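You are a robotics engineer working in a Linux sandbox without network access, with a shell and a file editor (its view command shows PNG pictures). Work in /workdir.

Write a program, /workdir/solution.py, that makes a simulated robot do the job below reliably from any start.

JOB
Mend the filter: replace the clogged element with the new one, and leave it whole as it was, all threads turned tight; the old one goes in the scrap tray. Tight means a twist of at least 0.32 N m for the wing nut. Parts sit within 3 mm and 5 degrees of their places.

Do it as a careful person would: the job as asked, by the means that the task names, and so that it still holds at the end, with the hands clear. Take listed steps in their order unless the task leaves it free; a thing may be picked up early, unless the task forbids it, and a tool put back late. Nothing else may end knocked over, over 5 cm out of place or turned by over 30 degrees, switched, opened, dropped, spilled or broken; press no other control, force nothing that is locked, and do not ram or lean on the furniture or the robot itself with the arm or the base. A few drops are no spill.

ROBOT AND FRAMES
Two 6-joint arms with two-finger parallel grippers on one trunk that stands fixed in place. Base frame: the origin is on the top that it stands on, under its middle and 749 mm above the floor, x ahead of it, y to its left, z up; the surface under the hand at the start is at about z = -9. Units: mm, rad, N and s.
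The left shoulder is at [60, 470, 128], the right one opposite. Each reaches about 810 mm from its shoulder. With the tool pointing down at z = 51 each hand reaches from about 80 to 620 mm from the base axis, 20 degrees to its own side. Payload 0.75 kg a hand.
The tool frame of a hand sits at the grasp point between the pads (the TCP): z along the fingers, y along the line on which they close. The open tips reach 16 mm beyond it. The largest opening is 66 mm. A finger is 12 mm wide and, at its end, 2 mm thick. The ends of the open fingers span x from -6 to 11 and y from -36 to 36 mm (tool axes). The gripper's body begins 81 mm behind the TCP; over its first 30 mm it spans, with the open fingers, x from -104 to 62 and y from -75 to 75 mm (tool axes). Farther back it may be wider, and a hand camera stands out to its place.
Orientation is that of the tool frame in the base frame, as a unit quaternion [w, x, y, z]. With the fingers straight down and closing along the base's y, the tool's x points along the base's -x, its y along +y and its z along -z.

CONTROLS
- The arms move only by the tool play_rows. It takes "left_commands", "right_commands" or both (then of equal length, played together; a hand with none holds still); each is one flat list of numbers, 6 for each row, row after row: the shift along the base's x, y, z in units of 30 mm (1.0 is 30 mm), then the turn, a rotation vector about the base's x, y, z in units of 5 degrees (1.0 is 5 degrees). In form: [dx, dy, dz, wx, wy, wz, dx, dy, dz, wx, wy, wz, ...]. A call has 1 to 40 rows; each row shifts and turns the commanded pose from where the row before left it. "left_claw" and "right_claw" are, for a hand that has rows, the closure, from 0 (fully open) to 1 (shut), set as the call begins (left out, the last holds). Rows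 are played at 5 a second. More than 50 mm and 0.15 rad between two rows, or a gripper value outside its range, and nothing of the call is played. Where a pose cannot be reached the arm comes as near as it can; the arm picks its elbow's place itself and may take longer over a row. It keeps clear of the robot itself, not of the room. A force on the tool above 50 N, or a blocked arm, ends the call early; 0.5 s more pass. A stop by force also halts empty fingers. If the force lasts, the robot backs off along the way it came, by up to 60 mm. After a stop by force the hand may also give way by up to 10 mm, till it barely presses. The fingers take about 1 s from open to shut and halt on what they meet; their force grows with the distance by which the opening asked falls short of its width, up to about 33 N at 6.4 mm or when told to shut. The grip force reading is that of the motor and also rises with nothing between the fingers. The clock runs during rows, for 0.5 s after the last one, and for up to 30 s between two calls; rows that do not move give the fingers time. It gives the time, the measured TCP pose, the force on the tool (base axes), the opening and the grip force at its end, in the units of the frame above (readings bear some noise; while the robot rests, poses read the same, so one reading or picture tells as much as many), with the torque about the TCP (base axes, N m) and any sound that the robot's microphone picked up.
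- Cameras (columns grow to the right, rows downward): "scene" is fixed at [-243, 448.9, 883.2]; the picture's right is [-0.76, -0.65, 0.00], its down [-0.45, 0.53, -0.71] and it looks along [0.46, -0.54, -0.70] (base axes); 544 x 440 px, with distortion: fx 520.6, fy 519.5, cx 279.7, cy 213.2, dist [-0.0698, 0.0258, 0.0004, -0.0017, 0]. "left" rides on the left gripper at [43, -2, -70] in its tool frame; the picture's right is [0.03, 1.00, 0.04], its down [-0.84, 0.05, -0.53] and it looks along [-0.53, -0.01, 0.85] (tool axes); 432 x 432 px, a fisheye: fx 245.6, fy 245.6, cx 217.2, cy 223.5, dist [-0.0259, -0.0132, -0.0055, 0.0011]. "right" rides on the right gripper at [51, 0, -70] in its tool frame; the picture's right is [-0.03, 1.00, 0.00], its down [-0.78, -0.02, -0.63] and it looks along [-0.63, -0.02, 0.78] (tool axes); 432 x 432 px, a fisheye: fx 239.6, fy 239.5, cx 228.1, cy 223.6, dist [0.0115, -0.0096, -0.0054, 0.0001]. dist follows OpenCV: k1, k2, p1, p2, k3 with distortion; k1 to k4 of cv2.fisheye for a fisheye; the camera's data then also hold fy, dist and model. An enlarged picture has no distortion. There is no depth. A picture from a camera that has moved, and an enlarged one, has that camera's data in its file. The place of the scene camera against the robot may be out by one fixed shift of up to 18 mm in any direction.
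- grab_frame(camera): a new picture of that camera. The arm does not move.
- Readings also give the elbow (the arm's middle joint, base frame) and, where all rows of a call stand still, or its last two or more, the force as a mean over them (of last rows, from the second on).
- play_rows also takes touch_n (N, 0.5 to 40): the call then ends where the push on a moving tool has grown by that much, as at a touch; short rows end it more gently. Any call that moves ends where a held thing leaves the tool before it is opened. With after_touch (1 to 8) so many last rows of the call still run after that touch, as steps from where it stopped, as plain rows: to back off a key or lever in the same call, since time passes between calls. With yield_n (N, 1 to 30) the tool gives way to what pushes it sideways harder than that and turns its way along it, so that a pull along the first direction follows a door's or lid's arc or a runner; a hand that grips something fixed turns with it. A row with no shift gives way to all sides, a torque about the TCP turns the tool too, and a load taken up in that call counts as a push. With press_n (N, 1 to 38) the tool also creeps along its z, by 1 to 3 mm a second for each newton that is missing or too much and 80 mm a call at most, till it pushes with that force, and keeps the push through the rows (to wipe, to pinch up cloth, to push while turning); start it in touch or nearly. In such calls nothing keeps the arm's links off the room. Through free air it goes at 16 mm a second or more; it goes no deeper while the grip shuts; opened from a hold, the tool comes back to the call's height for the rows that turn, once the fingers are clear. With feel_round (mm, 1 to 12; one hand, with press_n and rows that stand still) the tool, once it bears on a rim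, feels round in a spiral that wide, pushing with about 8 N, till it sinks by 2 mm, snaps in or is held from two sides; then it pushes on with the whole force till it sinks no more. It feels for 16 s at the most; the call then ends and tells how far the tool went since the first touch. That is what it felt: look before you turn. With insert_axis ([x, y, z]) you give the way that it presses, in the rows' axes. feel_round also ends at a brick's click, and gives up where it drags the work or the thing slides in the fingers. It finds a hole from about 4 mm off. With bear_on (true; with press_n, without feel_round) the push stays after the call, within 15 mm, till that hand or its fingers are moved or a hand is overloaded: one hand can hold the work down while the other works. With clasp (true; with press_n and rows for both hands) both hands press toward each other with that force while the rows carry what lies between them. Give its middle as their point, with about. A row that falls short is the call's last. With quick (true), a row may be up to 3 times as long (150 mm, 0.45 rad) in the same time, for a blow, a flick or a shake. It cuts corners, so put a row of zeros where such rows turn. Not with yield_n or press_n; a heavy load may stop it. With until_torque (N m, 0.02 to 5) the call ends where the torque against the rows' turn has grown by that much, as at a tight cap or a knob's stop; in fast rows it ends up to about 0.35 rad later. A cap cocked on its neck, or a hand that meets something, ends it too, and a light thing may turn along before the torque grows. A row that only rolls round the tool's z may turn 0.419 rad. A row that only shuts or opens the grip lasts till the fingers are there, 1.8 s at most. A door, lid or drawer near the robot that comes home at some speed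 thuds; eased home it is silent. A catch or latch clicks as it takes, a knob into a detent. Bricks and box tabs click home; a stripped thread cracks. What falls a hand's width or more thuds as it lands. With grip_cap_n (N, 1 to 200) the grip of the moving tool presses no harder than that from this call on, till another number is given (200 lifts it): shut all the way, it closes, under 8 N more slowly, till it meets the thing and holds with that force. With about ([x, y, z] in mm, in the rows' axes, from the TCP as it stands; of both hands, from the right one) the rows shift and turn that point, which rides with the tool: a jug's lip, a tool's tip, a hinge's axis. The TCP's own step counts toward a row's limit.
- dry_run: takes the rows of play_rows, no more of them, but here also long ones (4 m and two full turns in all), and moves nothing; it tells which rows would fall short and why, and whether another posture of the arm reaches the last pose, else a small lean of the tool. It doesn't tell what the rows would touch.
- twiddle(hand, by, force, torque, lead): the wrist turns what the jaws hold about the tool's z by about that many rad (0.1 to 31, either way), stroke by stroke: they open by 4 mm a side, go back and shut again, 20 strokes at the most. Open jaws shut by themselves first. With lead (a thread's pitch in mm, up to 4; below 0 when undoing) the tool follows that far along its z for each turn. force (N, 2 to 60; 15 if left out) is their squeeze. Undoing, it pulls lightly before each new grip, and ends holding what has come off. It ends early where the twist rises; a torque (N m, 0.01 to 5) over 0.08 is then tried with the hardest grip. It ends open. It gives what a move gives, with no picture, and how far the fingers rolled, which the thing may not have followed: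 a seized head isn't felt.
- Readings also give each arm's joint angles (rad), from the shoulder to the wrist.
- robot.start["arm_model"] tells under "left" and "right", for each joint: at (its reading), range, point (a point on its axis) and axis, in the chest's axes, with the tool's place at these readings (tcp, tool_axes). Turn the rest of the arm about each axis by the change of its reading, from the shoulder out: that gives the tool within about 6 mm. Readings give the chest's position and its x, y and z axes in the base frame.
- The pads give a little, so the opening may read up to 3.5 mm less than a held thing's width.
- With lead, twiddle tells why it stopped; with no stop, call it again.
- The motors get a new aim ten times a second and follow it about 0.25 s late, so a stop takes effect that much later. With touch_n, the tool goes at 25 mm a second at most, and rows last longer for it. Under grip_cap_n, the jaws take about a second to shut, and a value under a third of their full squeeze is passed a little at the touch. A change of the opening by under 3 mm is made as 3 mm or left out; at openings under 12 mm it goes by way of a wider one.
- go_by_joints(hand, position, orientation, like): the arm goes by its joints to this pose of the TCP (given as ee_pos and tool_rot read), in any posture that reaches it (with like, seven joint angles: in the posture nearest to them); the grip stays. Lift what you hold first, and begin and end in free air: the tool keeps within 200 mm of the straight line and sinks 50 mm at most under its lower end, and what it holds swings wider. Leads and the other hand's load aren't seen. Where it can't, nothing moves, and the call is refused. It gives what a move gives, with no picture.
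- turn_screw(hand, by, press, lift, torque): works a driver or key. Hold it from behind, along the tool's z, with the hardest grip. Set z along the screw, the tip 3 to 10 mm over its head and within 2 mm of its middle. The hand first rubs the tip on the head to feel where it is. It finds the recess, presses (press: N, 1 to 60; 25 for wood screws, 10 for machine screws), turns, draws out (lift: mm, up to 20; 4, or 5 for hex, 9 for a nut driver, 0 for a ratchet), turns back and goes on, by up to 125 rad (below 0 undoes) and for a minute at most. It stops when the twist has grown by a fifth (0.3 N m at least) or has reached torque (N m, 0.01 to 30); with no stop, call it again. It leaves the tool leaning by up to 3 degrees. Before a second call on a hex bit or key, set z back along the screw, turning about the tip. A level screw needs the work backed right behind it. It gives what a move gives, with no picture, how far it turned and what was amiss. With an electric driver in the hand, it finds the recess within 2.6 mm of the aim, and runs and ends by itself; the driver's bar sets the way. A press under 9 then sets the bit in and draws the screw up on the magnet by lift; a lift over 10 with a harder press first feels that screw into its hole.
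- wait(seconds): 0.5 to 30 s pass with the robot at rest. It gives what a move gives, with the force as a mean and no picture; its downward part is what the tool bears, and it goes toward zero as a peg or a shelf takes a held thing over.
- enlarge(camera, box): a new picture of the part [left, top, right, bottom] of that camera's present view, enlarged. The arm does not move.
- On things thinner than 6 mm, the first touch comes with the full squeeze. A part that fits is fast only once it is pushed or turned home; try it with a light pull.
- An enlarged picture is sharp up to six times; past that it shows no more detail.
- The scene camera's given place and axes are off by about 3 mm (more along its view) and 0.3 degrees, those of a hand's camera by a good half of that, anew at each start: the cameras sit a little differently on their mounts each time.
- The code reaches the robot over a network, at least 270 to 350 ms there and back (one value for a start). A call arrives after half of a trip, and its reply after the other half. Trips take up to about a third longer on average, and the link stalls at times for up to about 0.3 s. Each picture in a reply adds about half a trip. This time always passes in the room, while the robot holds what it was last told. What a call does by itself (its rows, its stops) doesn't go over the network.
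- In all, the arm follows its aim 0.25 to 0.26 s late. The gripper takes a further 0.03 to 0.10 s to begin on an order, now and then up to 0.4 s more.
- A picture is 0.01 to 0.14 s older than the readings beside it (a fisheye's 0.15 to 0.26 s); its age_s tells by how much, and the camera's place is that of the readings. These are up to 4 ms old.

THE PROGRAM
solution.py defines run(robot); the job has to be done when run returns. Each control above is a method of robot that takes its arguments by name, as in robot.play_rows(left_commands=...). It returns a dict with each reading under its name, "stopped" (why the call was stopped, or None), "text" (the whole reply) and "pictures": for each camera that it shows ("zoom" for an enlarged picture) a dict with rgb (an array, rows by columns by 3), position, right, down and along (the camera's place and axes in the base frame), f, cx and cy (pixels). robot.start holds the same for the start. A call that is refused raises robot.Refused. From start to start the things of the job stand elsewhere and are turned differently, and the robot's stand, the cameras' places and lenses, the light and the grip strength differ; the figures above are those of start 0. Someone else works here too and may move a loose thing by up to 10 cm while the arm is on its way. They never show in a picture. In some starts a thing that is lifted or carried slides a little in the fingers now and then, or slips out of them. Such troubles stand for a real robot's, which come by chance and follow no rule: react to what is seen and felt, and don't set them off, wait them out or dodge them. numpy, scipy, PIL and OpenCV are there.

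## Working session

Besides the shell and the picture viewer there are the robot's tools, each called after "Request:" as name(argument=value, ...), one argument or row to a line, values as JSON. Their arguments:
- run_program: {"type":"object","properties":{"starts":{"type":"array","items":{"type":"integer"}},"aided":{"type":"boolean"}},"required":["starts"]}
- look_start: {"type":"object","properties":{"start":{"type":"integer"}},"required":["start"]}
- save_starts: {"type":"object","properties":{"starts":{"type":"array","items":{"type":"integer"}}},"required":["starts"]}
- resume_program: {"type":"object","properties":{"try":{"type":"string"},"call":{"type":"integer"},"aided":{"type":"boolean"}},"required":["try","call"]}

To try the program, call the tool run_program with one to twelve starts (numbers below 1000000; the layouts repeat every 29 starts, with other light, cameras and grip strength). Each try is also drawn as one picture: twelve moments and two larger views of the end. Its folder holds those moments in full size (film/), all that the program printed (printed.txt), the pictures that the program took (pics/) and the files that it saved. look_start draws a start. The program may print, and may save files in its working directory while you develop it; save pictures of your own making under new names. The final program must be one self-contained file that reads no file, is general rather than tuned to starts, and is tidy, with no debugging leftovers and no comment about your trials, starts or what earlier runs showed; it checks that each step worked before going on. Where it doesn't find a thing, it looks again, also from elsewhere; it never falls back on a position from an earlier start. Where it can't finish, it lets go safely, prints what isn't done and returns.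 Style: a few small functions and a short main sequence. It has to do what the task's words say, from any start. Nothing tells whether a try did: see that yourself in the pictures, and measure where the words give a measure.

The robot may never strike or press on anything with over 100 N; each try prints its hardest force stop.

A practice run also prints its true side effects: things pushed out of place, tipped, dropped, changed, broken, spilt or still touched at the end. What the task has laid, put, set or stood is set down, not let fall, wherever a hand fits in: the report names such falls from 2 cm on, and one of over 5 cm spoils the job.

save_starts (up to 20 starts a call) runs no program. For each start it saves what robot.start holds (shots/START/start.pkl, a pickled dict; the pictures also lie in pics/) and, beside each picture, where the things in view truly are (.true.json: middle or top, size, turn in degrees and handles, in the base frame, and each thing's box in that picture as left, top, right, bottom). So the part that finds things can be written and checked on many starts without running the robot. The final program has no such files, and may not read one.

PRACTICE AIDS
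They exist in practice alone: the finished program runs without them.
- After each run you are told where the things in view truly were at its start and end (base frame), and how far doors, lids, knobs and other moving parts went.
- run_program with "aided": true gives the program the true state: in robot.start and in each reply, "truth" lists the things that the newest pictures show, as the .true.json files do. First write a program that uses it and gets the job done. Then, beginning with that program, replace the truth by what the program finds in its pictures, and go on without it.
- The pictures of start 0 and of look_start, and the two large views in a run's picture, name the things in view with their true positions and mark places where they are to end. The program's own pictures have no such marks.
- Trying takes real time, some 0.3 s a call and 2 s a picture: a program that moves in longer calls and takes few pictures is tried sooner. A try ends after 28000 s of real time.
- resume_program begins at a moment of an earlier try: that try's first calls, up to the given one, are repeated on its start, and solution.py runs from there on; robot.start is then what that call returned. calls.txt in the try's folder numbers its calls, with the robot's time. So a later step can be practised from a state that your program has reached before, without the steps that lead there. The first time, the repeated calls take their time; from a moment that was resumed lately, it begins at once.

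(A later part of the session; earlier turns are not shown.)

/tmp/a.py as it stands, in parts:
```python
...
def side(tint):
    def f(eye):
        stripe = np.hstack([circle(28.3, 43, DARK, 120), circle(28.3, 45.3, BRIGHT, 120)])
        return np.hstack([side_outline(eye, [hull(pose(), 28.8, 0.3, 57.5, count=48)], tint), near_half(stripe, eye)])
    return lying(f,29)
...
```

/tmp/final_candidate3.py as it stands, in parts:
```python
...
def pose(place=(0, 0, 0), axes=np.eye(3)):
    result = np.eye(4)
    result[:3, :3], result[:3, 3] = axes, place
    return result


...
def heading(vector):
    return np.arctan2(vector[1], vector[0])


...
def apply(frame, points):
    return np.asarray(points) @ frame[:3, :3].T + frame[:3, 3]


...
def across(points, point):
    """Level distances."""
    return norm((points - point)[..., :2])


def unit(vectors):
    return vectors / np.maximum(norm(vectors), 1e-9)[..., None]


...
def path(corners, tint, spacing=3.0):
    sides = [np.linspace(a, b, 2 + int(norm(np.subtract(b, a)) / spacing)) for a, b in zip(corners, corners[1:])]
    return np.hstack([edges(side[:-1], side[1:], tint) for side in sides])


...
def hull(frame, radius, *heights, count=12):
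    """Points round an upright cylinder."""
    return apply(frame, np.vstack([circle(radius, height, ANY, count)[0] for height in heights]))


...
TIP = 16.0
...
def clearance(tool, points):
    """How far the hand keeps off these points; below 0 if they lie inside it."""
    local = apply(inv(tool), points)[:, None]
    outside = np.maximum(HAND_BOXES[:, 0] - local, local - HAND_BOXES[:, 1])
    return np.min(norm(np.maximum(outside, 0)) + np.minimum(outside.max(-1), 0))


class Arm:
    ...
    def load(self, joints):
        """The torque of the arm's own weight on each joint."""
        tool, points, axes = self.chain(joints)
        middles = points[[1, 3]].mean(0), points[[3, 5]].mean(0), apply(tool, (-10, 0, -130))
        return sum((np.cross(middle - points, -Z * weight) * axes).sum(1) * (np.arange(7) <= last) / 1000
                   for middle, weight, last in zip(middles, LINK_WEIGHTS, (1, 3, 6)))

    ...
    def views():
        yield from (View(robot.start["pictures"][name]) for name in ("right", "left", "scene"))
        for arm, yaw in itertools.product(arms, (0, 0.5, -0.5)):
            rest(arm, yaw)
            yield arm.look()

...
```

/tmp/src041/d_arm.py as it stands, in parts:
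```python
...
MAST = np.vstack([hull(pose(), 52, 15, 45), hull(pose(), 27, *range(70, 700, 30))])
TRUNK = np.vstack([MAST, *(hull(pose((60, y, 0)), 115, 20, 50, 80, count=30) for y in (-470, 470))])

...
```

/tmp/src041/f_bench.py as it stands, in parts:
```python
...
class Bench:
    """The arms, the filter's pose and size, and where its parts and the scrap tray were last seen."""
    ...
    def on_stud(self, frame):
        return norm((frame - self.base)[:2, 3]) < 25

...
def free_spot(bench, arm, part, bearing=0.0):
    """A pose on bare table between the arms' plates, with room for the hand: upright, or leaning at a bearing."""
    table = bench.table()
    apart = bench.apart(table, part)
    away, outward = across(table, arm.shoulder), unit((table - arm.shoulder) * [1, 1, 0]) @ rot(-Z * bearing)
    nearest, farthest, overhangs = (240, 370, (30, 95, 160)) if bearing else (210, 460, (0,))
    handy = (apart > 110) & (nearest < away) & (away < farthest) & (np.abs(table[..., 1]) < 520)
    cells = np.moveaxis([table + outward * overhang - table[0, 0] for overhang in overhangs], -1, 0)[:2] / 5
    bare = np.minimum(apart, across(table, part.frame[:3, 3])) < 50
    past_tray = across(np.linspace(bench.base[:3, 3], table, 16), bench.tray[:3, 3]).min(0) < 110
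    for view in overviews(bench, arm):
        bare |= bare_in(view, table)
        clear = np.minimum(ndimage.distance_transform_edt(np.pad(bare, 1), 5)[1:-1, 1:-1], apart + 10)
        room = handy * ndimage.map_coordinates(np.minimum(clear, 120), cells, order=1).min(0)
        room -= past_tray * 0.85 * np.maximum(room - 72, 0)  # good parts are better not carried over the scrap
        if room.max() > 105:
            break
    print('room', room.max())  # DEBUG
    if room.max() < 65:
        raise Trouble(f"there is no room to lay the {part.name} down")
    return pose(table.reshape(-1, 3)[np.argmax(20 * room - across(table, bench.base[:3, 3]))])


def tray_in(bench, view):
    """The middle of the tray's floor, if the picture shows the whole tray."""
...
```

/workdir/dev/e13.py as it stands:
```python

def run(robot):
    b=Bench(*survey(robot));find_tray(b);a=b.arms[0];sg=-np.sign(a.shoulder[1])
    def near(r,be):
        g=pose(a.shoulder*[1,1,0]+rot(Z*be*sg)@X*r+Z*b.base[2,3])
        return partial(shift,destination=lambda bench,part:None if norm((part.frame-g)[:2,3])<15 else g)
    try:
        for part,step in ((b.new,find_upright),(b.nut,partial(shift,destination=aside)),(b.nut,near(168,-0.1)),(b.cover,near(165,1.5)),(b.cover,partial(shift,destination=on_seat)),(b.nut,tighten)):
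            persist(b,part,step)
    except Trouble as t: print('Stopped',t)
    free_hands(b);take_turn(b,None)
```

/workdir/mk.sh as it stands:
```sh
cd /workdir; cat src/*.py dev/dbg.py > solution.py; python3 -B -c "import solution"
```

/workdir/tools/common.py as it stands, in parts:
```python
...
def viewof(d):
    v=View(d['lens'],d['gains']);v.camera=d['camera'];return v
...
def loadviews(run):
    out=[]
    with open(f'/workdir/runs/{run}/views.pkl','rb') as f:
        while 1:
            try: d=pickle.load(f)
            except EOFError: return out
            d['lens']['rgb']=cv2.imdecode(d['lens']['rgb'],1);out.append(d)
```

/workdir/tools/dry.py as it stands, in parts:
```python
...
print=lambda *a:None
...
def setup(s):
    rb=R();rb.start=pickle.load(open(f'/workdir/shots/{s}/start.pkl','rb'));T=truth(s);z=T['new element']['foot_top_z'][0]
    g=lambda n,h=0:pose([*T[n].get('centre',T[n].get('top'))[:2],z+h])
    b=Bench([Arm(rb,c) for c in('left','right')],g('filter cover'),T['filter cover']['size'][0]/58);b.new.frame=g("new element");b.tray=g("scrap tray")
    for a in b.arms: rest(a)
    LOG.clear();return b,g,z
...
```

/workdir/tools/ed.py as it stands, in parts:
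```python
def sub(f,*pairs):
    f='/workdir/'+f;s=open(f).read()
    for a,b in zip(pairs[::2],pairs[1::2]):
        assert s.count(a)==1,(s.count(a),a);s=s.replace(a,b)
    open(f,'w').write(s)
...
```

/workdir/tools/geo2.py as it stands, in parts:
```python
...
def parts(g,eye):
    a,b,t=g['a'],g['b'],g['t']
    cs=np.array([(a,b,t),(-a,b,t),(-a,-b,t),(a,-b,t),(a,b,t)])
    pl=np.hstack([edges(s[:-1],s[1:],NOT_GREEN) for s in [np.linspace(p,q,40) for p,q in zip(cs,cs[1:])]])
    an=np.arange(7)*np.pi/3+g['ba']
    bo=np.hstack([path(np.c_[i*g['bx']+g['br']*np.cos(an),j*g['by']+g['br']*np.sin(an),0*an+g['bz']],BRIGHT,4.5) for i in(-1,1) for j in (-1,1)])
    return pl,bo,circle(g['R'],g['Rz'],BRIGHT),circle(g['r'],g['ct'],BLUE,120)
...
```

```bash
cd /workdir; sh mk.sh; cat > tools/guard.py <<'E'
src=open('/workdir/tools/dry.py').read().split("if __name__")[0];exec(src)
D=pickle.load(open('/workdir/runs/045_start11/guard.pkl','rb'))
b,g,z=setup(11);arm=b.arms[0];C=[]
for k in range(0,len(D),5):
    G=D[k:k+5]
    if any('joint' in t for _,t in G): continue
    ok=[t for t,x in G if 'every row' in x]
    if ok: C.append(min(ok,key=lambda t:across(t[:3,3],arm.shoulder)))
builtins.print(len(C))
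def excess(P):
    out=[]
    for t in C:
        o=unit((apply(t,TIP*Z)-arm.shoulder)*[1,1,0])
        out.append(next((d+4 for d in range(72,-30,-4) if clearance(pose(o*d)@t,P)<3),-30))
    return np.array(out)
for r1,h1,r2,h2 in [(115,(20,50,80),50,(80,))]+[(r1,h1,r2,h2) for r1 in(130,138,145) for h1 in((20,),(20,40),(20,45,62)) for r2,h2 in((90,(80,)),(115,(60,)),(125,(60,)))]:
    c=pose((60,-470,0));e=excess(np.vstack([hull(c,r1,*h1,count=30),hull(c,r2,*h2,count=30)]))
    builtins.print(r1,h1,r2,h2,np.percentile(e,[0,10,50,90,100]))
E
cd tools; python3 guard.py
```

```text
123
115 (20, 50, 80) 50 (80,) [-24.  -8.   4.  40.  64.]
130 (20,) 90 (80,) [-30.  -20.    0.   23.2  36. ]
130 (20,) 115 (60,) [-12.   -7.2   8.   28.   60. ]
130 (20,) 125 (60,) [-8. -4. 12. 40. 72.]
130 (20, 40) 90 (80,) [-12.   -7.2  12.   28.   40. ]
130 (20, 40) 115 (60,) [-8. -4. 16. 32. 60.]
130 (20, 40) 125 (60,) [-8. -4. 16. 40. 72.]
130 (20, 45, 62) 90 (80,) [-8.  -3.2 16.  47.2 76. ]
130 (20, 45, 62) 115 (60,) [-8.  -3.2 16.  47.2 76. ]
130 (20, 45, 62) 125 (60,) [-8.  -3.2 16.  47.2 76. ]
138 (20,) 90 (80,) [-30. -20.   8.  28.  36.]
138 (20,) 115 (60,) [-12.   0.  12.  36.  60.]
138 (20,) 125 (60,) [ 0.  4. 16. 40. 72.]
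138 (20, 40) 90 (80,) [-12.   0.  16.  32.  44.]
138 (20, 40) 115 (60,) [ 0.  4. 20. 36. 60.]
138 (20, 40) 125 (60,) [ 0.   4.  24.  43.2 72. ]
138 (20, 45, 62) 90 (80,) [ 0.   4.8 24.  54.4 76. ]
138 (20, 45, 62) 115 (60,) [ 0.   4.8 24.  54.4 76. ]
138 (20, 45, 62) 125 (60,) [ 0.   4.8 24.  54.4 76. ]
145 (20,) 90 (80,) [-30.  -20.   16.   35.2  44. ]
145 (20,) 115 (60,) [-12.    8.   16.   39.2  60. ]
145 (20,) 125 (60,) [ 0.  8. 20. 44. 72.]
145 (20, 40) 90 (80,) [-8.   8.  24.  39.2 52. ]
145 (20, 40) 115 (60,) [ 8.   8.8 24.  40.  60. ]
145 (20, 40) 125 (60,) [ 8.   8.8 28.  44.  72. ]
145 (20, 45, 62) 90 (80,) [ 8.  12.  32.  62.4 76. ]
145 (20, 45, 62) 115 (60,) [ 8.  12.  32.  62.4 76. ]
145 (20, 45, 62) 125 (60,) [ 8.  12.  32.  62.4 76. ]
```

```bash
cd /workdir; cat > tools/spot4.py <<'E'
from common import *
import common,builtins
done=set();A_=[]
for f in sorted(glob.glob('/workdir/runs/0[234]*/views.pkl'),key=os.path.getsize,reverse=True):
    run=f.split('/')[-2];s=int(run.split('start')[1].split('_')[0])%29
    if s in done: continue
    V=loadviews(run)
    class A: pass
    a=A();a.side='right' if V[0]['base'][1,3]<0 else 'left';a.shoulder=np.array([60,-470. if a.side=='right' else 470,128])
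    W=[d for d in V if d['side']==a.side]
    d0=W[0];b=Bench([],d0['base'],d0['scale'])
    b.tray=next((t for d in V if (t:=tray_in(b,viewof(d))) is not None),None)
    if b.tray is None: continue
    done.add(s);out=[];common.print=lambda t,*r:t=='room' and out.append(int(r[0]))
    b.new.frame=next(d['frames']['new element'] for d in V if not b.on_stud(d['frames']['new element']))
    U={}
    for d in W: U.setdefault(round(heading(d['camera'][:,0])*2),d)
    common.overviews=lambda b,a:map(viewof,U.values())
    for p in b.parts[:3]:
        try: sp=free_spot(b,a,p);r=across(sp[:3,3],a.shoulder);out.append('(%d,%d)r%d'%(*sp[:2,3],r));p.frame=sp;A_.append(r)
        except Trouble: out.append('none')
    if len(sys.argv)>1: builtins.print(s,a.side[0],len(U),*out)
builtins.print(np.percentile(np.reshape(A_,(-1,3)),[0,10,25,50,75,100],axis=0).T.round())
E
cd tools; python3 spot4.py; python3 - <<'E'
from ed import *
sub('src/f_bench.py','''        room = handy * ndimage.map_coordinates(np.minimum(clear, 120), cells, order=1).min(0)
''','''        room = handy * np.minimum(ndimage.map_coordinates(clear, cells, order=1).min(0), ample)
''','''    cells = np.moveaxis(''','''    ample = np.interp(away, (210, 305), (72, 120))  # close to its own foot the arm has less room than shows
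    cells = np.moveaxis(''')
sub('src/d_arm.py','''TRUNK = np.vstack([MAST, *(hull(pose((60, y, 0)), 115, 20, 50, 80, count=30) for y in (-470, 470))])''',
'''FOOT = np.vstack([hull(pose(), 145, 20, 40, count=30), hull(pose(), 115, 65, count=30)])
TRUNK = np.vstack([MAST, FOOT + (60, 470, 0), FOOT + (60, -470, 0)])''')
E
python3 spot4.py v
```

```text
tray [165. 270.] [172. 136.]
[[220. 236. 262. 296. 312. 370.]
 [215. 225. 233. 251. 291. 365.]
 [215. 236. 243. 303. 345. 451.]]
tray [165. 270.] [172. 136.]
28 l 5 120 (385,340)r350 120 (365,495)r306 120 (480,400)r425
10 r 6 120 (365,-515)r308 120 (475,-500)r416 111 (10,-170)r304
27 l 5 120 (110,155)r318 110 (5,190)r285 83 (140,45)r432
3 r 5 110 (40,-175)r295 93 (310,-515)r254 78 (-25,-265)r221
14 l 5 117 (10,175)r299 117 (425,480)r365 76 (310,95)r450
26 r 5 120 (185,-205)r293 120 (20,-175)r297 120 (365,-495)r306
12 r 5 120 (95,-160)r311 120 (365,-490)r305 120 (405,-370)r359
23 l 5 120 (125,140)r336 110 (20,175)r297 95 (155,20)r459
7 r 5 120 (365,-510)r307 120 (425,-415)r369 109 (5,-190)r285
25 r 3 118 (360,-515)r303 93 (65,-140)r330 92 (-15,-220)r261
21 r 5 104 (270,-315)r261 104 (335,-515)r278 90 (450,-515)r392
18 r 5 120 (130,-155)r322 120 (345,-275)r345 114 (335,-385)r287
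24 l 5 116 (100,160)r312 107 (195,225)r279 100 (0,210)r266
5 l 2 120 (365,510)r307 106 (385,305)r364 120 (480,365)r432
9 r 7 120 (375,-275)r370 116 (340,-380)r294 116 (265,-285)r276
2 r 1 120 (125,-165)r311 120 (250,-260)r283 120 (365,-510)r307
22 r 5 120 (365,-505)r307 120 (450,-430)r392 120 (300,-205)r357
0 r 1 120 (345,-370)r302 120 (365,-490)r305 112 (60,-180)r290
19 r 4 120 (365,-510)r307 120 (475,-500)r416 105 (5,-160)r314
11 r 1 114 (350,-515)r293 96 (245,-290)r258 96 (315,-410)r261
6 r 2 119 (255,-265)r282 119 (360,-515)r303 111 (340,-400)r288
1 r 1 120 (150,-135)r346 120 (325,-295)r317 116 (345,-405)r292
20 r 1 120 (335,-335)r306 116 (10,-180)r294 116 (355,-515)r298
4 r 1 120 (325,-310)r309 120 (40,-175)r295 120 (365,-500)r306
8 r 1 120 (325,-315)r307 120 (365,-500)r306 87 (150,-245)r242
[[261. 293. 302. 308. 313. 370.]
 [254. 279. 294. 306. 345. 416.]
 [222. 261. 285. 304. 359. 460.]]
```

```bash
cd /workdir/tools; python3 - <<'E'
from ed import *
sub('src/f_bench.py','''    ample = np.interp(away, (210, 305), (72, 120))  # close to its own foot the arm has less room than shows
''','''    ample = np.interp(np.minimum(away - 145, across(table, 0) - 45), (65, 160), (72, 120))  # less near the trunk
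''')
E
python3 spot4.py v | tail -20; for k in 0 1; do OMP_NUM_THREADS=1 timeout 500 python3 mc2.py $k 2 > /tmp/mc$k.txt 2>&1 & done; wait; cat /tmp/mc[01].txt | grep -c FAIL;  cat /tmp/mc[01].txt | grep  'BAD\|FAIL'; cut -c1-22 /tmp/mc[01].txt | grep -v '0.00 .0.00 .0.00\|BAD\|FAIL'
```

```text
7 r 5 120 (365,-510)r307 120 (425,-415)r369 109 (5,-190)r285
25 r 3 118 (360,-515)r303 93 (65,-140)r330 92 (-15,-220)r261
21 r 5 104 (270,-315)r261 104 (335,-515)r278 90 (450,-515)r392
18 r 5 120 (130,-160)r317 120 (345,-275)r345 114 (335,-385)r287
24 l 5 115 (105,165)r308 106 (200,225)r282 105 (0,200)r276
5 l 2 120 (365,510)r307 106 (385,305)r364 120 (480,365)r432
9 r 7 120 (375,-275)r370 116 (340,-380)r294 116 (265,-285)r276
2 r 1 120 (125,-165)r311 120 (250,-260)r283 120 (365,-510)r307
22 r 5 120 (365,-505)r307 120 (450,-430)r392 120 (300,-205)r357
0 r 1 120 (345,-370)r302 120 (365,-490)r305 112 (60,-180)r290
19 r 4 120 (365,-510)r307 120 (475,-500)r416 105 (0,-180)r296
11 r 1 114 (350,-515)r293 96 (245,-290)r258 96 (315,-410)r261
6 r 2 119 (255,-265)r282 119 (360,-515)r303 111 (340,-400)r288
1 r 1 120 (150,-140)r342 120 (325,-295)r317 116 (345,-405)r292
20 r 1 120 (335,-335)r306 116 (60,-185)r285 116 (355,-515)r298
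4 r 1 120 (325,-310)r309 120 (365,-500)r306 110 (45,-180)r290
8 r 1 120 (325,-315)r307 120 (365,-500)r306 87 (150,-245)r242
[[261. 287. 297. 307. 308. 370.]
 [254. 280. 289. 306. 364. 420.]
 [219. 261. 277. 292. 358. 451.]]
25
   FAIL [ 42. 333.] no hand gets at the sight ring 
   FAIL [ 18. 340.] no hand gets at the sight ring 
   FAIL [ -9. 331.] no hand gets at the sight ring
   FAIL [ 235. -443.] no hand gets at the wing nut
   FAIL [  41. -322.] no hand gets at the cover c4[  96 -312]-0.16
   FAIL [ 210. -464.] no hand gets at the cover 
   FAIL [ 211. -468.] no hand gets at the cover w3[ 170 -133]-0.32 
   FAIL [ 41. -85.] no hand gets at the wing nut
   FAIL [ 251. -463.] no hand gets at the wing nut
   BAD [ 219. -494.] sigr j6 1.03..1.98 j5 0.22 j7 0.77 j4 2.52 err 0 lean 0.32 low 64 mast 174 m-0
   FAIL [ 207. -375.] no hand gets at the wing nut
   FAIL [ 220. -456.] no hand gets at the wing nut 
   FAIL [ 204. -434.] no hand gets at the wing nut 
   FAIL [ 217. -509.] no hand gets at the wing nut
   FAIL [  3. 325.] no hand gets at the cover 
   FAIL [ 36. 320.] no hand gets at the cover
   FAIL [ 37. 342.] no hand gets at the sight ring 
   FAIL [126. 336.] no hand gets at the cover 
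   FAIL [ 85. 333.] no hand gets at the cover
   FAIL [ 219. -449.] no hand gets at the wing nut 
   FAIL [ 205. -557.] no hand gets at the wing nut
   FAIL [   6. -326.] no hand gets at the sight ring 
   FAIL [ 242. -423.] no hand gets at the wing nut
   FAIL [ 252. -506.] no hand gets at the wing nut
   FAIL [  23. -322.] no hand gets at the sight ring w2[ 243 -426]-0.08 w4[ 227 -440]-0.08
   FAIL [ 215. -468.] no hand gets at the wing nut
```

```bash
cd /workdir/tools; (OMP_NUM_THREADS=1 python3 dry.py job $(seq 0 14) > /tmp/d0.txt &  OMP_NUM_THREADS=1 python3 dry.py job $(seq 15 28) > /tmp/d1.txt; wait); cat /tmp/d0.txt /tmp/d1.txt | sed -E 's/ j4 [0-9.]+//g; s/\.\.[0-9.]+//g; s/ low [0-9]+//g'; python3 dry.py tip 0 5
```

```text
0 | r j6 0.60 j5 0.02 j7 0.06 err 0 lean 0.40 mast 57 | r j6 0.64 j5 0.36 j7 1.01 err 0 lean 0.40 mast 57
1 | r j6 0.73 j5 0.01 j7 0.08 err 0 lean 0.40 mast 69 | r j6 0.94 j5 0.03 j7 0.05 err 0 lean 0.40 mast 69
2 | l j6 0.50 j5 0.02 j7 0.14 err 0 lean 0.40 mast 149 | r j6 0.64 j5 0.01 j7 0.02 err 0 lean 0.40 mast 195
3 | l j6 0.43 j5 1.12 j7 1.66 err 0 lean 0.64 mast 40 | r j6 0.55 j5 0.80 j7 1.30 err 0 lean 0.64 mast 104
4 | l j6 0.47 j5 0.01 j7 0.15 err 0 lean 0.40 mast 130 | r j6 0.62 j5 0.01 j7 0.04 err 0 lean 0.40 mast 154
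5 | l j6 0.84 j5 0.00 j7 0.13 err 0 lean 0.08 mast 141 | r j6 0.88 j5 0.00 j7 0.07 err 0 lean 0.08 mast 127
6 | l j6 0.63 j5 0.01 j7 0.17 err 0 lean 0.24 mast 86 | r j6 0.80 j5 0.02 j7 0.08 err 0 lean 0.24 mast 53
7 | l j6 0.94 j5 0.00 j7 0.48 err 0 lean 0.00 mast 26 | r j6 0.94 j5 0.00 j7 0.20 err 0 lean 0.00 mast 27
8 | r j6 0.49 j5 0.02 j7 0.06 err 0 lean 0.48 mast 53 | r j6 0.84 j5 0.00 j7 0.40 err 0 lean 0.48 mast 23
9 | l j6 0.37 j5 0.37 j7 0.61 err 0 lean 0.48 mast 135 | r j6 0.55 j5 0.26 j7 0.48 err 0 lean 0.48 mast 60
10 | l j6 0.39 j5 1.12 j7 1.60 err 0 lean 0.64 mast 98 | r j6 0.48 j5 0.83 j7 1.28 err 0 lean 0.64 mast 82
11 | l j6 0.35 j5 0.03 j7 0.19 err 0 lean 0.48 mast 71 | r j6 0.49 j5 0.02 j7 0.05 err 0 lean 0.48 mast 55
12 | r j6 0.47 j5 0.79 j7 1.21 err 0 lean 0.64 mast 120 | r j6 0.65 j5 0.03 j7 0.13 err 0 lean 0.64 mast 120
13 | l j6 0.57 j5 0.03 j7 0.14 err 0 lean 0.32 mast 138 | r j6 0.73 j5 0.00 j7 0.03 err 0 lean 0.32 mast 167
14 | l j6 0.88 j5 0.00 j7 0.13 err 0 lean 0.00 mast 87 | r j6 0.97 j5 0.02 j7 0.22 err 0 lean 0.08 mast 73
15 | l j6 0.44 j5 0.01 j7 0.18 err 0 lean 0.40 mast 58 | r j6 0.62 j5 0.04 j7 0.02 err 0 lean 0.40 mast 103
16 | r j6 0.48 j5 0.80 j7 1.24 err 0 lean 0.64 mast 66 | r j6 0.66 j5 0.01 j7 0.06 err 0 lean 0.64 mast 66
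17 | l j6 0.63 j5 0.01 j7 0.16 err 0 lean 0.24 mast 85 | r j6 0.80 j5 0.02 j7 0.40 err 0 lean 0.24 mast 113
18 | l j6 0.55 j5 0.01 j7 0.13 err 0 lean 0.32 mast 154 | r j6 0.69 j5 0.01 j7 0.13 err 0 lean 0.32 mast 76
19 | l j6 0.43 j5 0.01 j7 0.17 err 0 lean 0.40 mast 67 | r j6 0.60 j5 0.04 j7 0.07 err 0 lean 0.40 mast 90
20 | l j6 0.42 j5 0.83 j7 1.31 err 0 lean 0.56 mast 118 | r j6 0.56 j5 0.61 j7 1.06 err 0 lean 0.56 mast 172
21 | l j6 0.40 j5 1.05 j7 1.51 err 0 lean 0.64 mast 81 | r j6 0.51 j5 0.77 j7 1.21 err 0 lean 0.64 mast 59
22 | l j6 0.84 j5 0.01 j7 0.13 err 0 lean 0.08 mast 130 | r j6 0.80 j5 0.01 j7 0.06 err 0 lean 0.08 mast 133
23 | l j6 0.95 j5 0.00 j7 0.10 err 0 lean 0.00 mast 183 | r j6 0.65 j5 0.01 j7 0.04 err 0 lean 0.24 mast 158
24 | l j6 0.98 j5 0.00 j7 0.12 err 0 lean 0.00 mast 149 | r j6 0.72 j5 0.01 j7 0.05 err 0 lean 0.16 mast 87
25 | r j6 0.48 j5 0.03 j7 0.07 err 0 lean 0.48 mast 26 | no hand gets at the new element
26 | l j6 0.91 j5 0.00 j7 0.16 err 0 lean 0.00 mast 68 | r j6 0.89 j5 0.00 j7 0.11 err 0 lean 0.00 mast 70
27 | l j6 0.98 j5 0.00 j7 0.11 err 0 lean 0.00 mast 163 | r j6 0.73 j5 0.01 j7 0.06 err 0 lean 0.24 mast 143
28 | l j6 0.81 j5 0.00 j7 0.10 err 0 lean 0.08 mast 174 | l j6 0.98 j5 0.04 j7 0.23 err 0 lean 0.16 mast 91
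0 240 0 right j6 0.74..1.92 j5 0.33 j7 2.56 j4 2.48 err 0 lean 0.68 low 16 mast 272
0 240 3 right j6 0.73..2.00 j5 0.40 j7 2.86 j4 2.47 err 0 lean 0.89 low -10 mast 277
0 305 0 right j6 0.80..1.92 j5 0.37 j7 2.53 j4 2.24 err 0 lean 0.68 low 16 mast 272
0 305 3 right j6 0.79..2.06 j5 0.46 j7 2.78 j4 2.23 err 0 lean 0.89 low -10 mast 277
0 370 0 right j6 0.81..2.00 j5 0.40 j7 2.50 j4 2.21 err 0 lean 0.68 low 16 mast 272
0 370 3 right j6 0.80..2.16 j5 0.52 j7 2.68 j4 2.20 err 0 lean 0.89 low -10 mast 277
5 240 0 left j6 0.77..1.92 j5 0.33 j7 2.56 j4 2.47 err 0 lean 0.68 low 16 mast 273
5 240 3 left j6 0.76..2.00 j5 0.40 j7 2.85 j4 2.46 err 0 lean 0.89 low -10 mast 273
5 305 0 left j6 0.82..1.92 j5 0.36 j7 2.52 j4 2.24 err 0 lean 0.68 low 16 mast 273
5 305 3 left j6 0.81..2.06 j5 0.45 j7 2.77 j4 2.23 err 0 lean 0.89 low -10 mast 273
5 370 0 left j6 0.83..1.99 j5 0.40 j7 2.49 j4 2.20 err 0 lean 0.68 low 16 mast 273
5 370 3 left j6 0.82..2.16 j5 0.52 j7 2.68 j4 2.20 err 0 lean 0.89 low -10 mast 273
```

```bash
cd /workdir/tools; python3 - <<'E'
s=open('guard.py').read().split('for r1,h1,r2,h2 in')[0]
exec(s)
low=np.array([apply(t,TIP*Z)[2]<0 for t in C])
for r1,h1,r2,h2 in [(115,(20,),115,(50,80)),(140,(10,),115,(45,70)),(140,(10,),115,(50,80)),(140,(10,),120,(40,70)),(140,(10,),120,(40,65)),(140,(10,),125,(35,60))]:
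    c=pose((60,-470,0));e=excess(np.vstack([hull(c,r1,*h1,count=30),hull(c,r2,*h2,count=30)]))
    builtins.print(r1,h1,r2,h2,np.percentile(e[low],[0,10,50,90,100]),np.percentile(e[~low],[0,10,50,90,100]))
E
```

```text
123
115 (20,) 115 (50, 80) [-24.   -8.    4.   41.6  64. ] [-12.   0.   4.  12.  52.]
140 (10,) 115 (45, 70) [ 4.   4.  20.  41.6 64. ] [-12.   0.   4.  16.  52.]
140 (10,) 115 (50, 80) [ 4.  4. 20. 44. 64.] [-12.   0.   4.  12.  52.]
140 (10,) 120 (40, 70) [ 4.  4. 20. 44. 68.] [-8.  4.  8. 22. 56.]
140 (10,) 120 (40, 65) [ 4.  4. 20. 44. 68.] [-12.  -4.   8.  16.  28.]
140 (10,) 125 (35, 60) [ 4.  4. 20. 48. 72.] [-8.  0. 12. 24. 36.]
```

```bash
cd /workdir/tools; python3 - <<'E'
from ed import *
sub('src/d_arm.py','hull(pose(), 145, 20, 40, count=30), hull(pose(), 115, 65, count=30)','hull(pose(), 142, 10, count=30), hull(pose(), 115, 25, 50, 80, count=30)')
sub('src/f_bench.py','away - 145','away - 142')
sub('dev/e13.py','near(168,-0.1)','near(176,-0.1)','near(165,1.5)','near(172,1.5)')
E
python3 dry.py job 25 11 6 | cut -c1-200; python3 dry.py tip 0 | cut -c1-80; cd ..; sh mk.sh; cat dev/e13.py >> solution.py
```

```text
25 | r j6 0.48..1.92 j5 0.03 j7 0.07 j4 2.37 err 0 lean 0.48 low 73 mast 26 | r j6 0.81..1.65 j5 0.01 j7 0.19 j4 2.66 err 0 lean 0.48 low 107 mast 26
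11 | l j6 0.35..1.92 j5 0.03 j7 0.19 j4 2.31 err 0 lean 0.48 low 68 mast 71 | r j6 0.49..1.92 j5 0.02 j7 0.05 j4 2.36 err 0 lean 0.48 low 103 mast 55
6 | l j6 0.63..1.92 j5 0.01 j7 0.17 j4 2.57 err 0 lean 0.24 low 90 mast 86 | r j6 0.80..1.92 j5 0.02 j7 0.08 j4 2.50 err 0 lean 0.24 low 104 mast 53
0 240 0 right j6 0.74..1.92 j5 0.33 j7 2.56 j4 2.48 err 0 lean 0.68 low 16 mast 
0 240 3 right j6 0.73..2.00 j5 0.40 j7 2.86 j4 2.47 err 0 lean 0.89 low -10 mast
0 305 0 right j6 0.80..1.92 j5 0.37 j7 2.53 j4 2.24 err 0 lean 0.68 low 16 mast 
0 305 3 right j6 0.79..2.06 j5 0.46 j7 2.78 j4 2.23 err 0 lean 0.89 low -10 mast
0 370 0 right j6 0.81..2.00 j5 0.40 j7 2.50 j4 2.21 err 0 lean 0.68 low 16 mast 
0 370 3 right j6 0.80..2.16 j5 0.52 j7 2.68 j4 2.20 err 0 lean 0.89 low -10 mast
```

Request:
run_program(
  starts=[0,2,23,28],
  aided=true,
)

```text
start 0: the program ran to its end; ended at 937 s after 473 calls; force stops 0; side effects: none; picture: runs/046_start0/film.png
truly, at the start (base frame, mm): new element middle [213.0, -194.0, 21.0], turned -160.0 degrees; sight ring middle [311.0, -165.0, 104.0], turned -86.0 degrees; filter cover middle [311.0, -165.0, 125.0], turned -86.0 degrees; wing nut middle [311.0, -165.0, 148.0], turned 155.0 degrees; clogged element middle [311.0, -165.0, 59.0], turned -86.0 degrees; scrap tray top [182.0, 94.0, -5.0], turned -56.0 degrees; diesel filter box middle [606.0, 526.0, 26.0], turned -118.0 degrees
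truly, at the end (base frame, mm): new element middle [213.0, -194.0, 21.0], turned -160.0 degrees; sight ring middle [310.0, -164.0, 104.0], turned -87.0 degrees; filter cover middle [309.0, -164.0, 125.0], turned -86.0 degrees; wing nut middle [311.0, -165.0, 146.0], turned -18.0 degrees; clogged element middle [310.0, -164.0, 59.0], turned -87.0 degrees; scrap tray top [182.0, 94.0, -5.0], turned -56.0 degrees; scrap tray middle [182.0, 94.0, 8.0], turned -56.0 degrees

start 2: the program ran to its end; ended at 1262 s after 625 calls; force stops 0; side effects: none; picture: runs/046_start2/film.png
truly, at the start (base frame, mm): new element middle [353.0, -245.0, 26.0], turned -103.0 degrees; sight ring middle [302.0, -66.0, 107.0], turned -89.0 degrees; filter cover middle [302.0, -66.0, 128.0], turned -89.0 degrees; wing nut middle [302.0, -66.0, 150.0], turned -176.0 degrees; clogged element middle [302.0, -66.0, 63.0], turned -89.0 degrees; scrap tray top [356.0, 195.0, -1.0], turned -75.0 degrees; scrap tray middle [356.0, 195.0, 12.0], turned -75.0 degrees; leaflet middle [610.0, -15.0, 123.0], turned -94.0 degrees
truly, at the end (base frame, mm): new element middle [353.0, -245.0, 26.0], turned -103.0 degrees; sight ring middle [302.0, -67.0, 107.0], turned -89.0 degrees; filter cover middle [302.0, -68.0, 128.0], turned -66.0 degrees; wing nut middle [302.0, -66.0, 149.0], turned -144.0 degrees; clogged element middle [303.0, -66.0, 63.0], turned -89.0 degrees; scrap tray top [356.0, 195.0, -1.0], turned -75.0 degrees; scrap tray middle [356.0, 195.0, 12.0], turned -75.0 degrees

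start 23: the program ran to its end; ended at 1233 s after 622 calls; force stops 0; side effects: none; picture: runs/046_start23/film.png
truly, at the start (base frame, mm): new element middle [262.0, -177.0, 21.0], turned -172.0 degrees; sight ring middle [299.0, 35.0, 94.0], turned -88.0 degrees; filter cover middle [299.0, 35.0, 113.0], turned -88.0 degrees; wing nut middle [299.0, 35.0, 133.0], turned 107.0 degrees; clogged element middle [299.0, 35.0, 55.0], turned -88.0 degrees; scrap tray top [312.0, 255.0, -2.0], turned -92.0 degrees; scrap tray middle [312.0, 255.0, 13.0], turned -92.0 degrees; leaflet middle [580.0, 114.0, 128.0], turned -102.0 degrees
truly, at the end (base frame, mm): new element middle [262.0, -177.0, 21.0], turned -172.0 degrees; sight ring middle [300.0, 35.0, 94.0], turned -92.0 degrees; filter cover middle [300.0, 36.0, 113.0], turned 34.0 degrees; wing nut middle [299.0, 35.0, 132.0], turned 143.0 degrees; clogged element middle [300.0, 35.0, 55.0], turned -92.0 degrees; scrap tray top [312.0, 255.0, -2.0], turned -92.0 degrees; scrap tray middle [312.0, 255.0, 13.0], turned -92.0 degrees

start 28: the program ran to its end; ended at 2241 s after 1092 calls; force stops 0; side effects: none; picture: runs/046_start28/film.png
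truly, at the start (base frame, mm): new element middle [233.0, -32.0, 21.0], turned 75.0 degrees; sight ring middle [317.0, 29.0, 94.0], turned -89.0 degrees; filter cover middle [317.0, 29.0, 113.0], turned -89.0 degrees; wing nut middle [317.0, 29.0, 131.0], turned -89.0 degrees; clogged element middle [317.0, 29.0, 54.0], turned -89.0 degrees; scrap tray top [164.0, 268.0, -3.0], turned -119.0 degrees; scrap tray middle [164.0, 268.0, 10.0], turned -119.0 degrees; leaflet middle [519.0, -3.0, 136.0], turned -97.0 degrees; test oil bottle middle [639.0, -531.0, 108.0], turned -107.0 degrees
truly, at the end (base frame, mm): new element middle [233.0, -32.0, 21.0], turned 75.0 degrees; sight ring middle [317.0, 30.0, 94.0], turned -89.0 degrees; filter cover middle [162.0, 48.0, 0.0], turned 161.0 degrees; wing nut middle [232.0, 484.0, 5.0], turned 6.0 degrees; clogged element middle [317.0, 30.0, 54.0], turned -89.0 degrees; scrap tray top [165.0, 267.0, -3.0], turned -119.0 degrees; scrap tray middle [165.0, 267.0, 10.0], turned -119.0 degrees
Mishap: the cover did not come down on the table
Mishap: the cover is not where it was expected
Mishap: the cover did not come down on the table
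Mishap: the cover did not come down on the table
Mishap: the cover did not come down on the table
Mishap: the cover did not come down on the table
Mishap: the cover did not come down on the table
Stopped the cover could not be handled
```

```bash
cd /workdir; for s in 0 2 23 28; do echo == $s; grep '^plan' runs/046_start$s/log.txt | awk 'NR>=3 && NR<=6' | cut -c1-120; done; grep -B3 -m2 'did not come down' runs/046_start28/log.txt | cut -c1-140
```

```text
== 0
plan wing nut right lean -0.16 cost 4.22 [ 339.2 -370.2  -10.3] [ 235.2 -487.4  -12. ]
plan cover right lean -0.24 cost 4.46 [ 304.8 -164.7  115.9] [  72.3 -298.2  -12. ]
plan cover right lean -0.24 cost 4.56 [  72.3 -298.2   -8.8] [ 304.8 -164.7  115.9]
plan wing nut right lean -0.24 cost 4.47 [ 234.  -486.8   -9.9] [ 304.8 -164.7  137.8]
== 2
plan wing nut right lean -0.16 cost 4.31 [ 125.  -166.7   -7.9] [ 235.1 -487.6   -9.1]
plan cover right lean -0.16 cost 4.71 [302.2 -62.3 117.3] [  72.2 -298.4   -9.1]
plan cover right lean -0.24 cost 4.90 [  72.7 -299.4   -5.3] [302.2 -62.3 117.3]
plan wing nut right lean -0.16 cost 4.07 [ 236.1 -487.5   -9.1] [302.2 -62.3 139. ]
== 23
plan wing nut left lean -0.24 cost 4.34 [120.9 170.5  -4.5] [235.2 487.6  -3.2]
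plan cover left lean -0.24 cost 4.85 [300.9  32.5 109.3] [ 72.3 298.4  -3.2]
plan cover left lean -0.24 cost 4.80 [ 72.1 298.4  -2.4] [300.9  32.5 109.3]
plan wing nut left lean -0.24 cost 4.87 [232.7 487.1  -3.2] [300.9  32.5 128.6]
== 28
plan wing nut left lean -0.16 cost 4.38 [353.8 408.8  -9.6] [235.1 487.7  -7.7]
plan cover left lean -0.24 cost 5.03 [316.1  29.9 105.4] [ 72.2 298.5  -7.7]
plan cover left lean -0.16 cost 4.90 [161.9  50.2  -8.1] [ 72.2 298.5  -7.7]
plan cover left lean -0.24 cost 4.83 [ 84.8 108.1  -6.2] [ 72.2 298.5  -7.7]
  shut t618 [-0.   0.2 -0.5] q7 1.08 lag -0.000 Fz 1.0 T 0.01 w 53.3
    see27 cover 1.00 d [0.  0.6 0.3] seat [-243.5  269.1  -43.6] tilt [ 0.  -0.5] hand [ 2.1  0.1 17.2]
    lower 50.7/2/0 42.8/0/0 36.6/2/0 30.3/4/0 30.1/31/0
Mishap: the cover did not come down on the table
--
  shut t1051 [ 0.4  0.1 -0.1] q7 0.43 lag 0.005 Fz 2.4 T -0.08 w 53.6
    see120 cover 1.00 d [ 0.1  0.1 -0.1] seat [-244.7  269.7  -45.1] tilt [-0.2 -0.2] hand [ 1.5  0.1 17.9]
    lower 49.7/2/0 43.1/3/0 36.2/3/0 29.9/5/0 29.7/33/0
Mishap: the cover did not come down on the table
```

```bash
cd /workdir; sh mk.sh; cp -r src /tmp/src047
```

```text
(no output)
```

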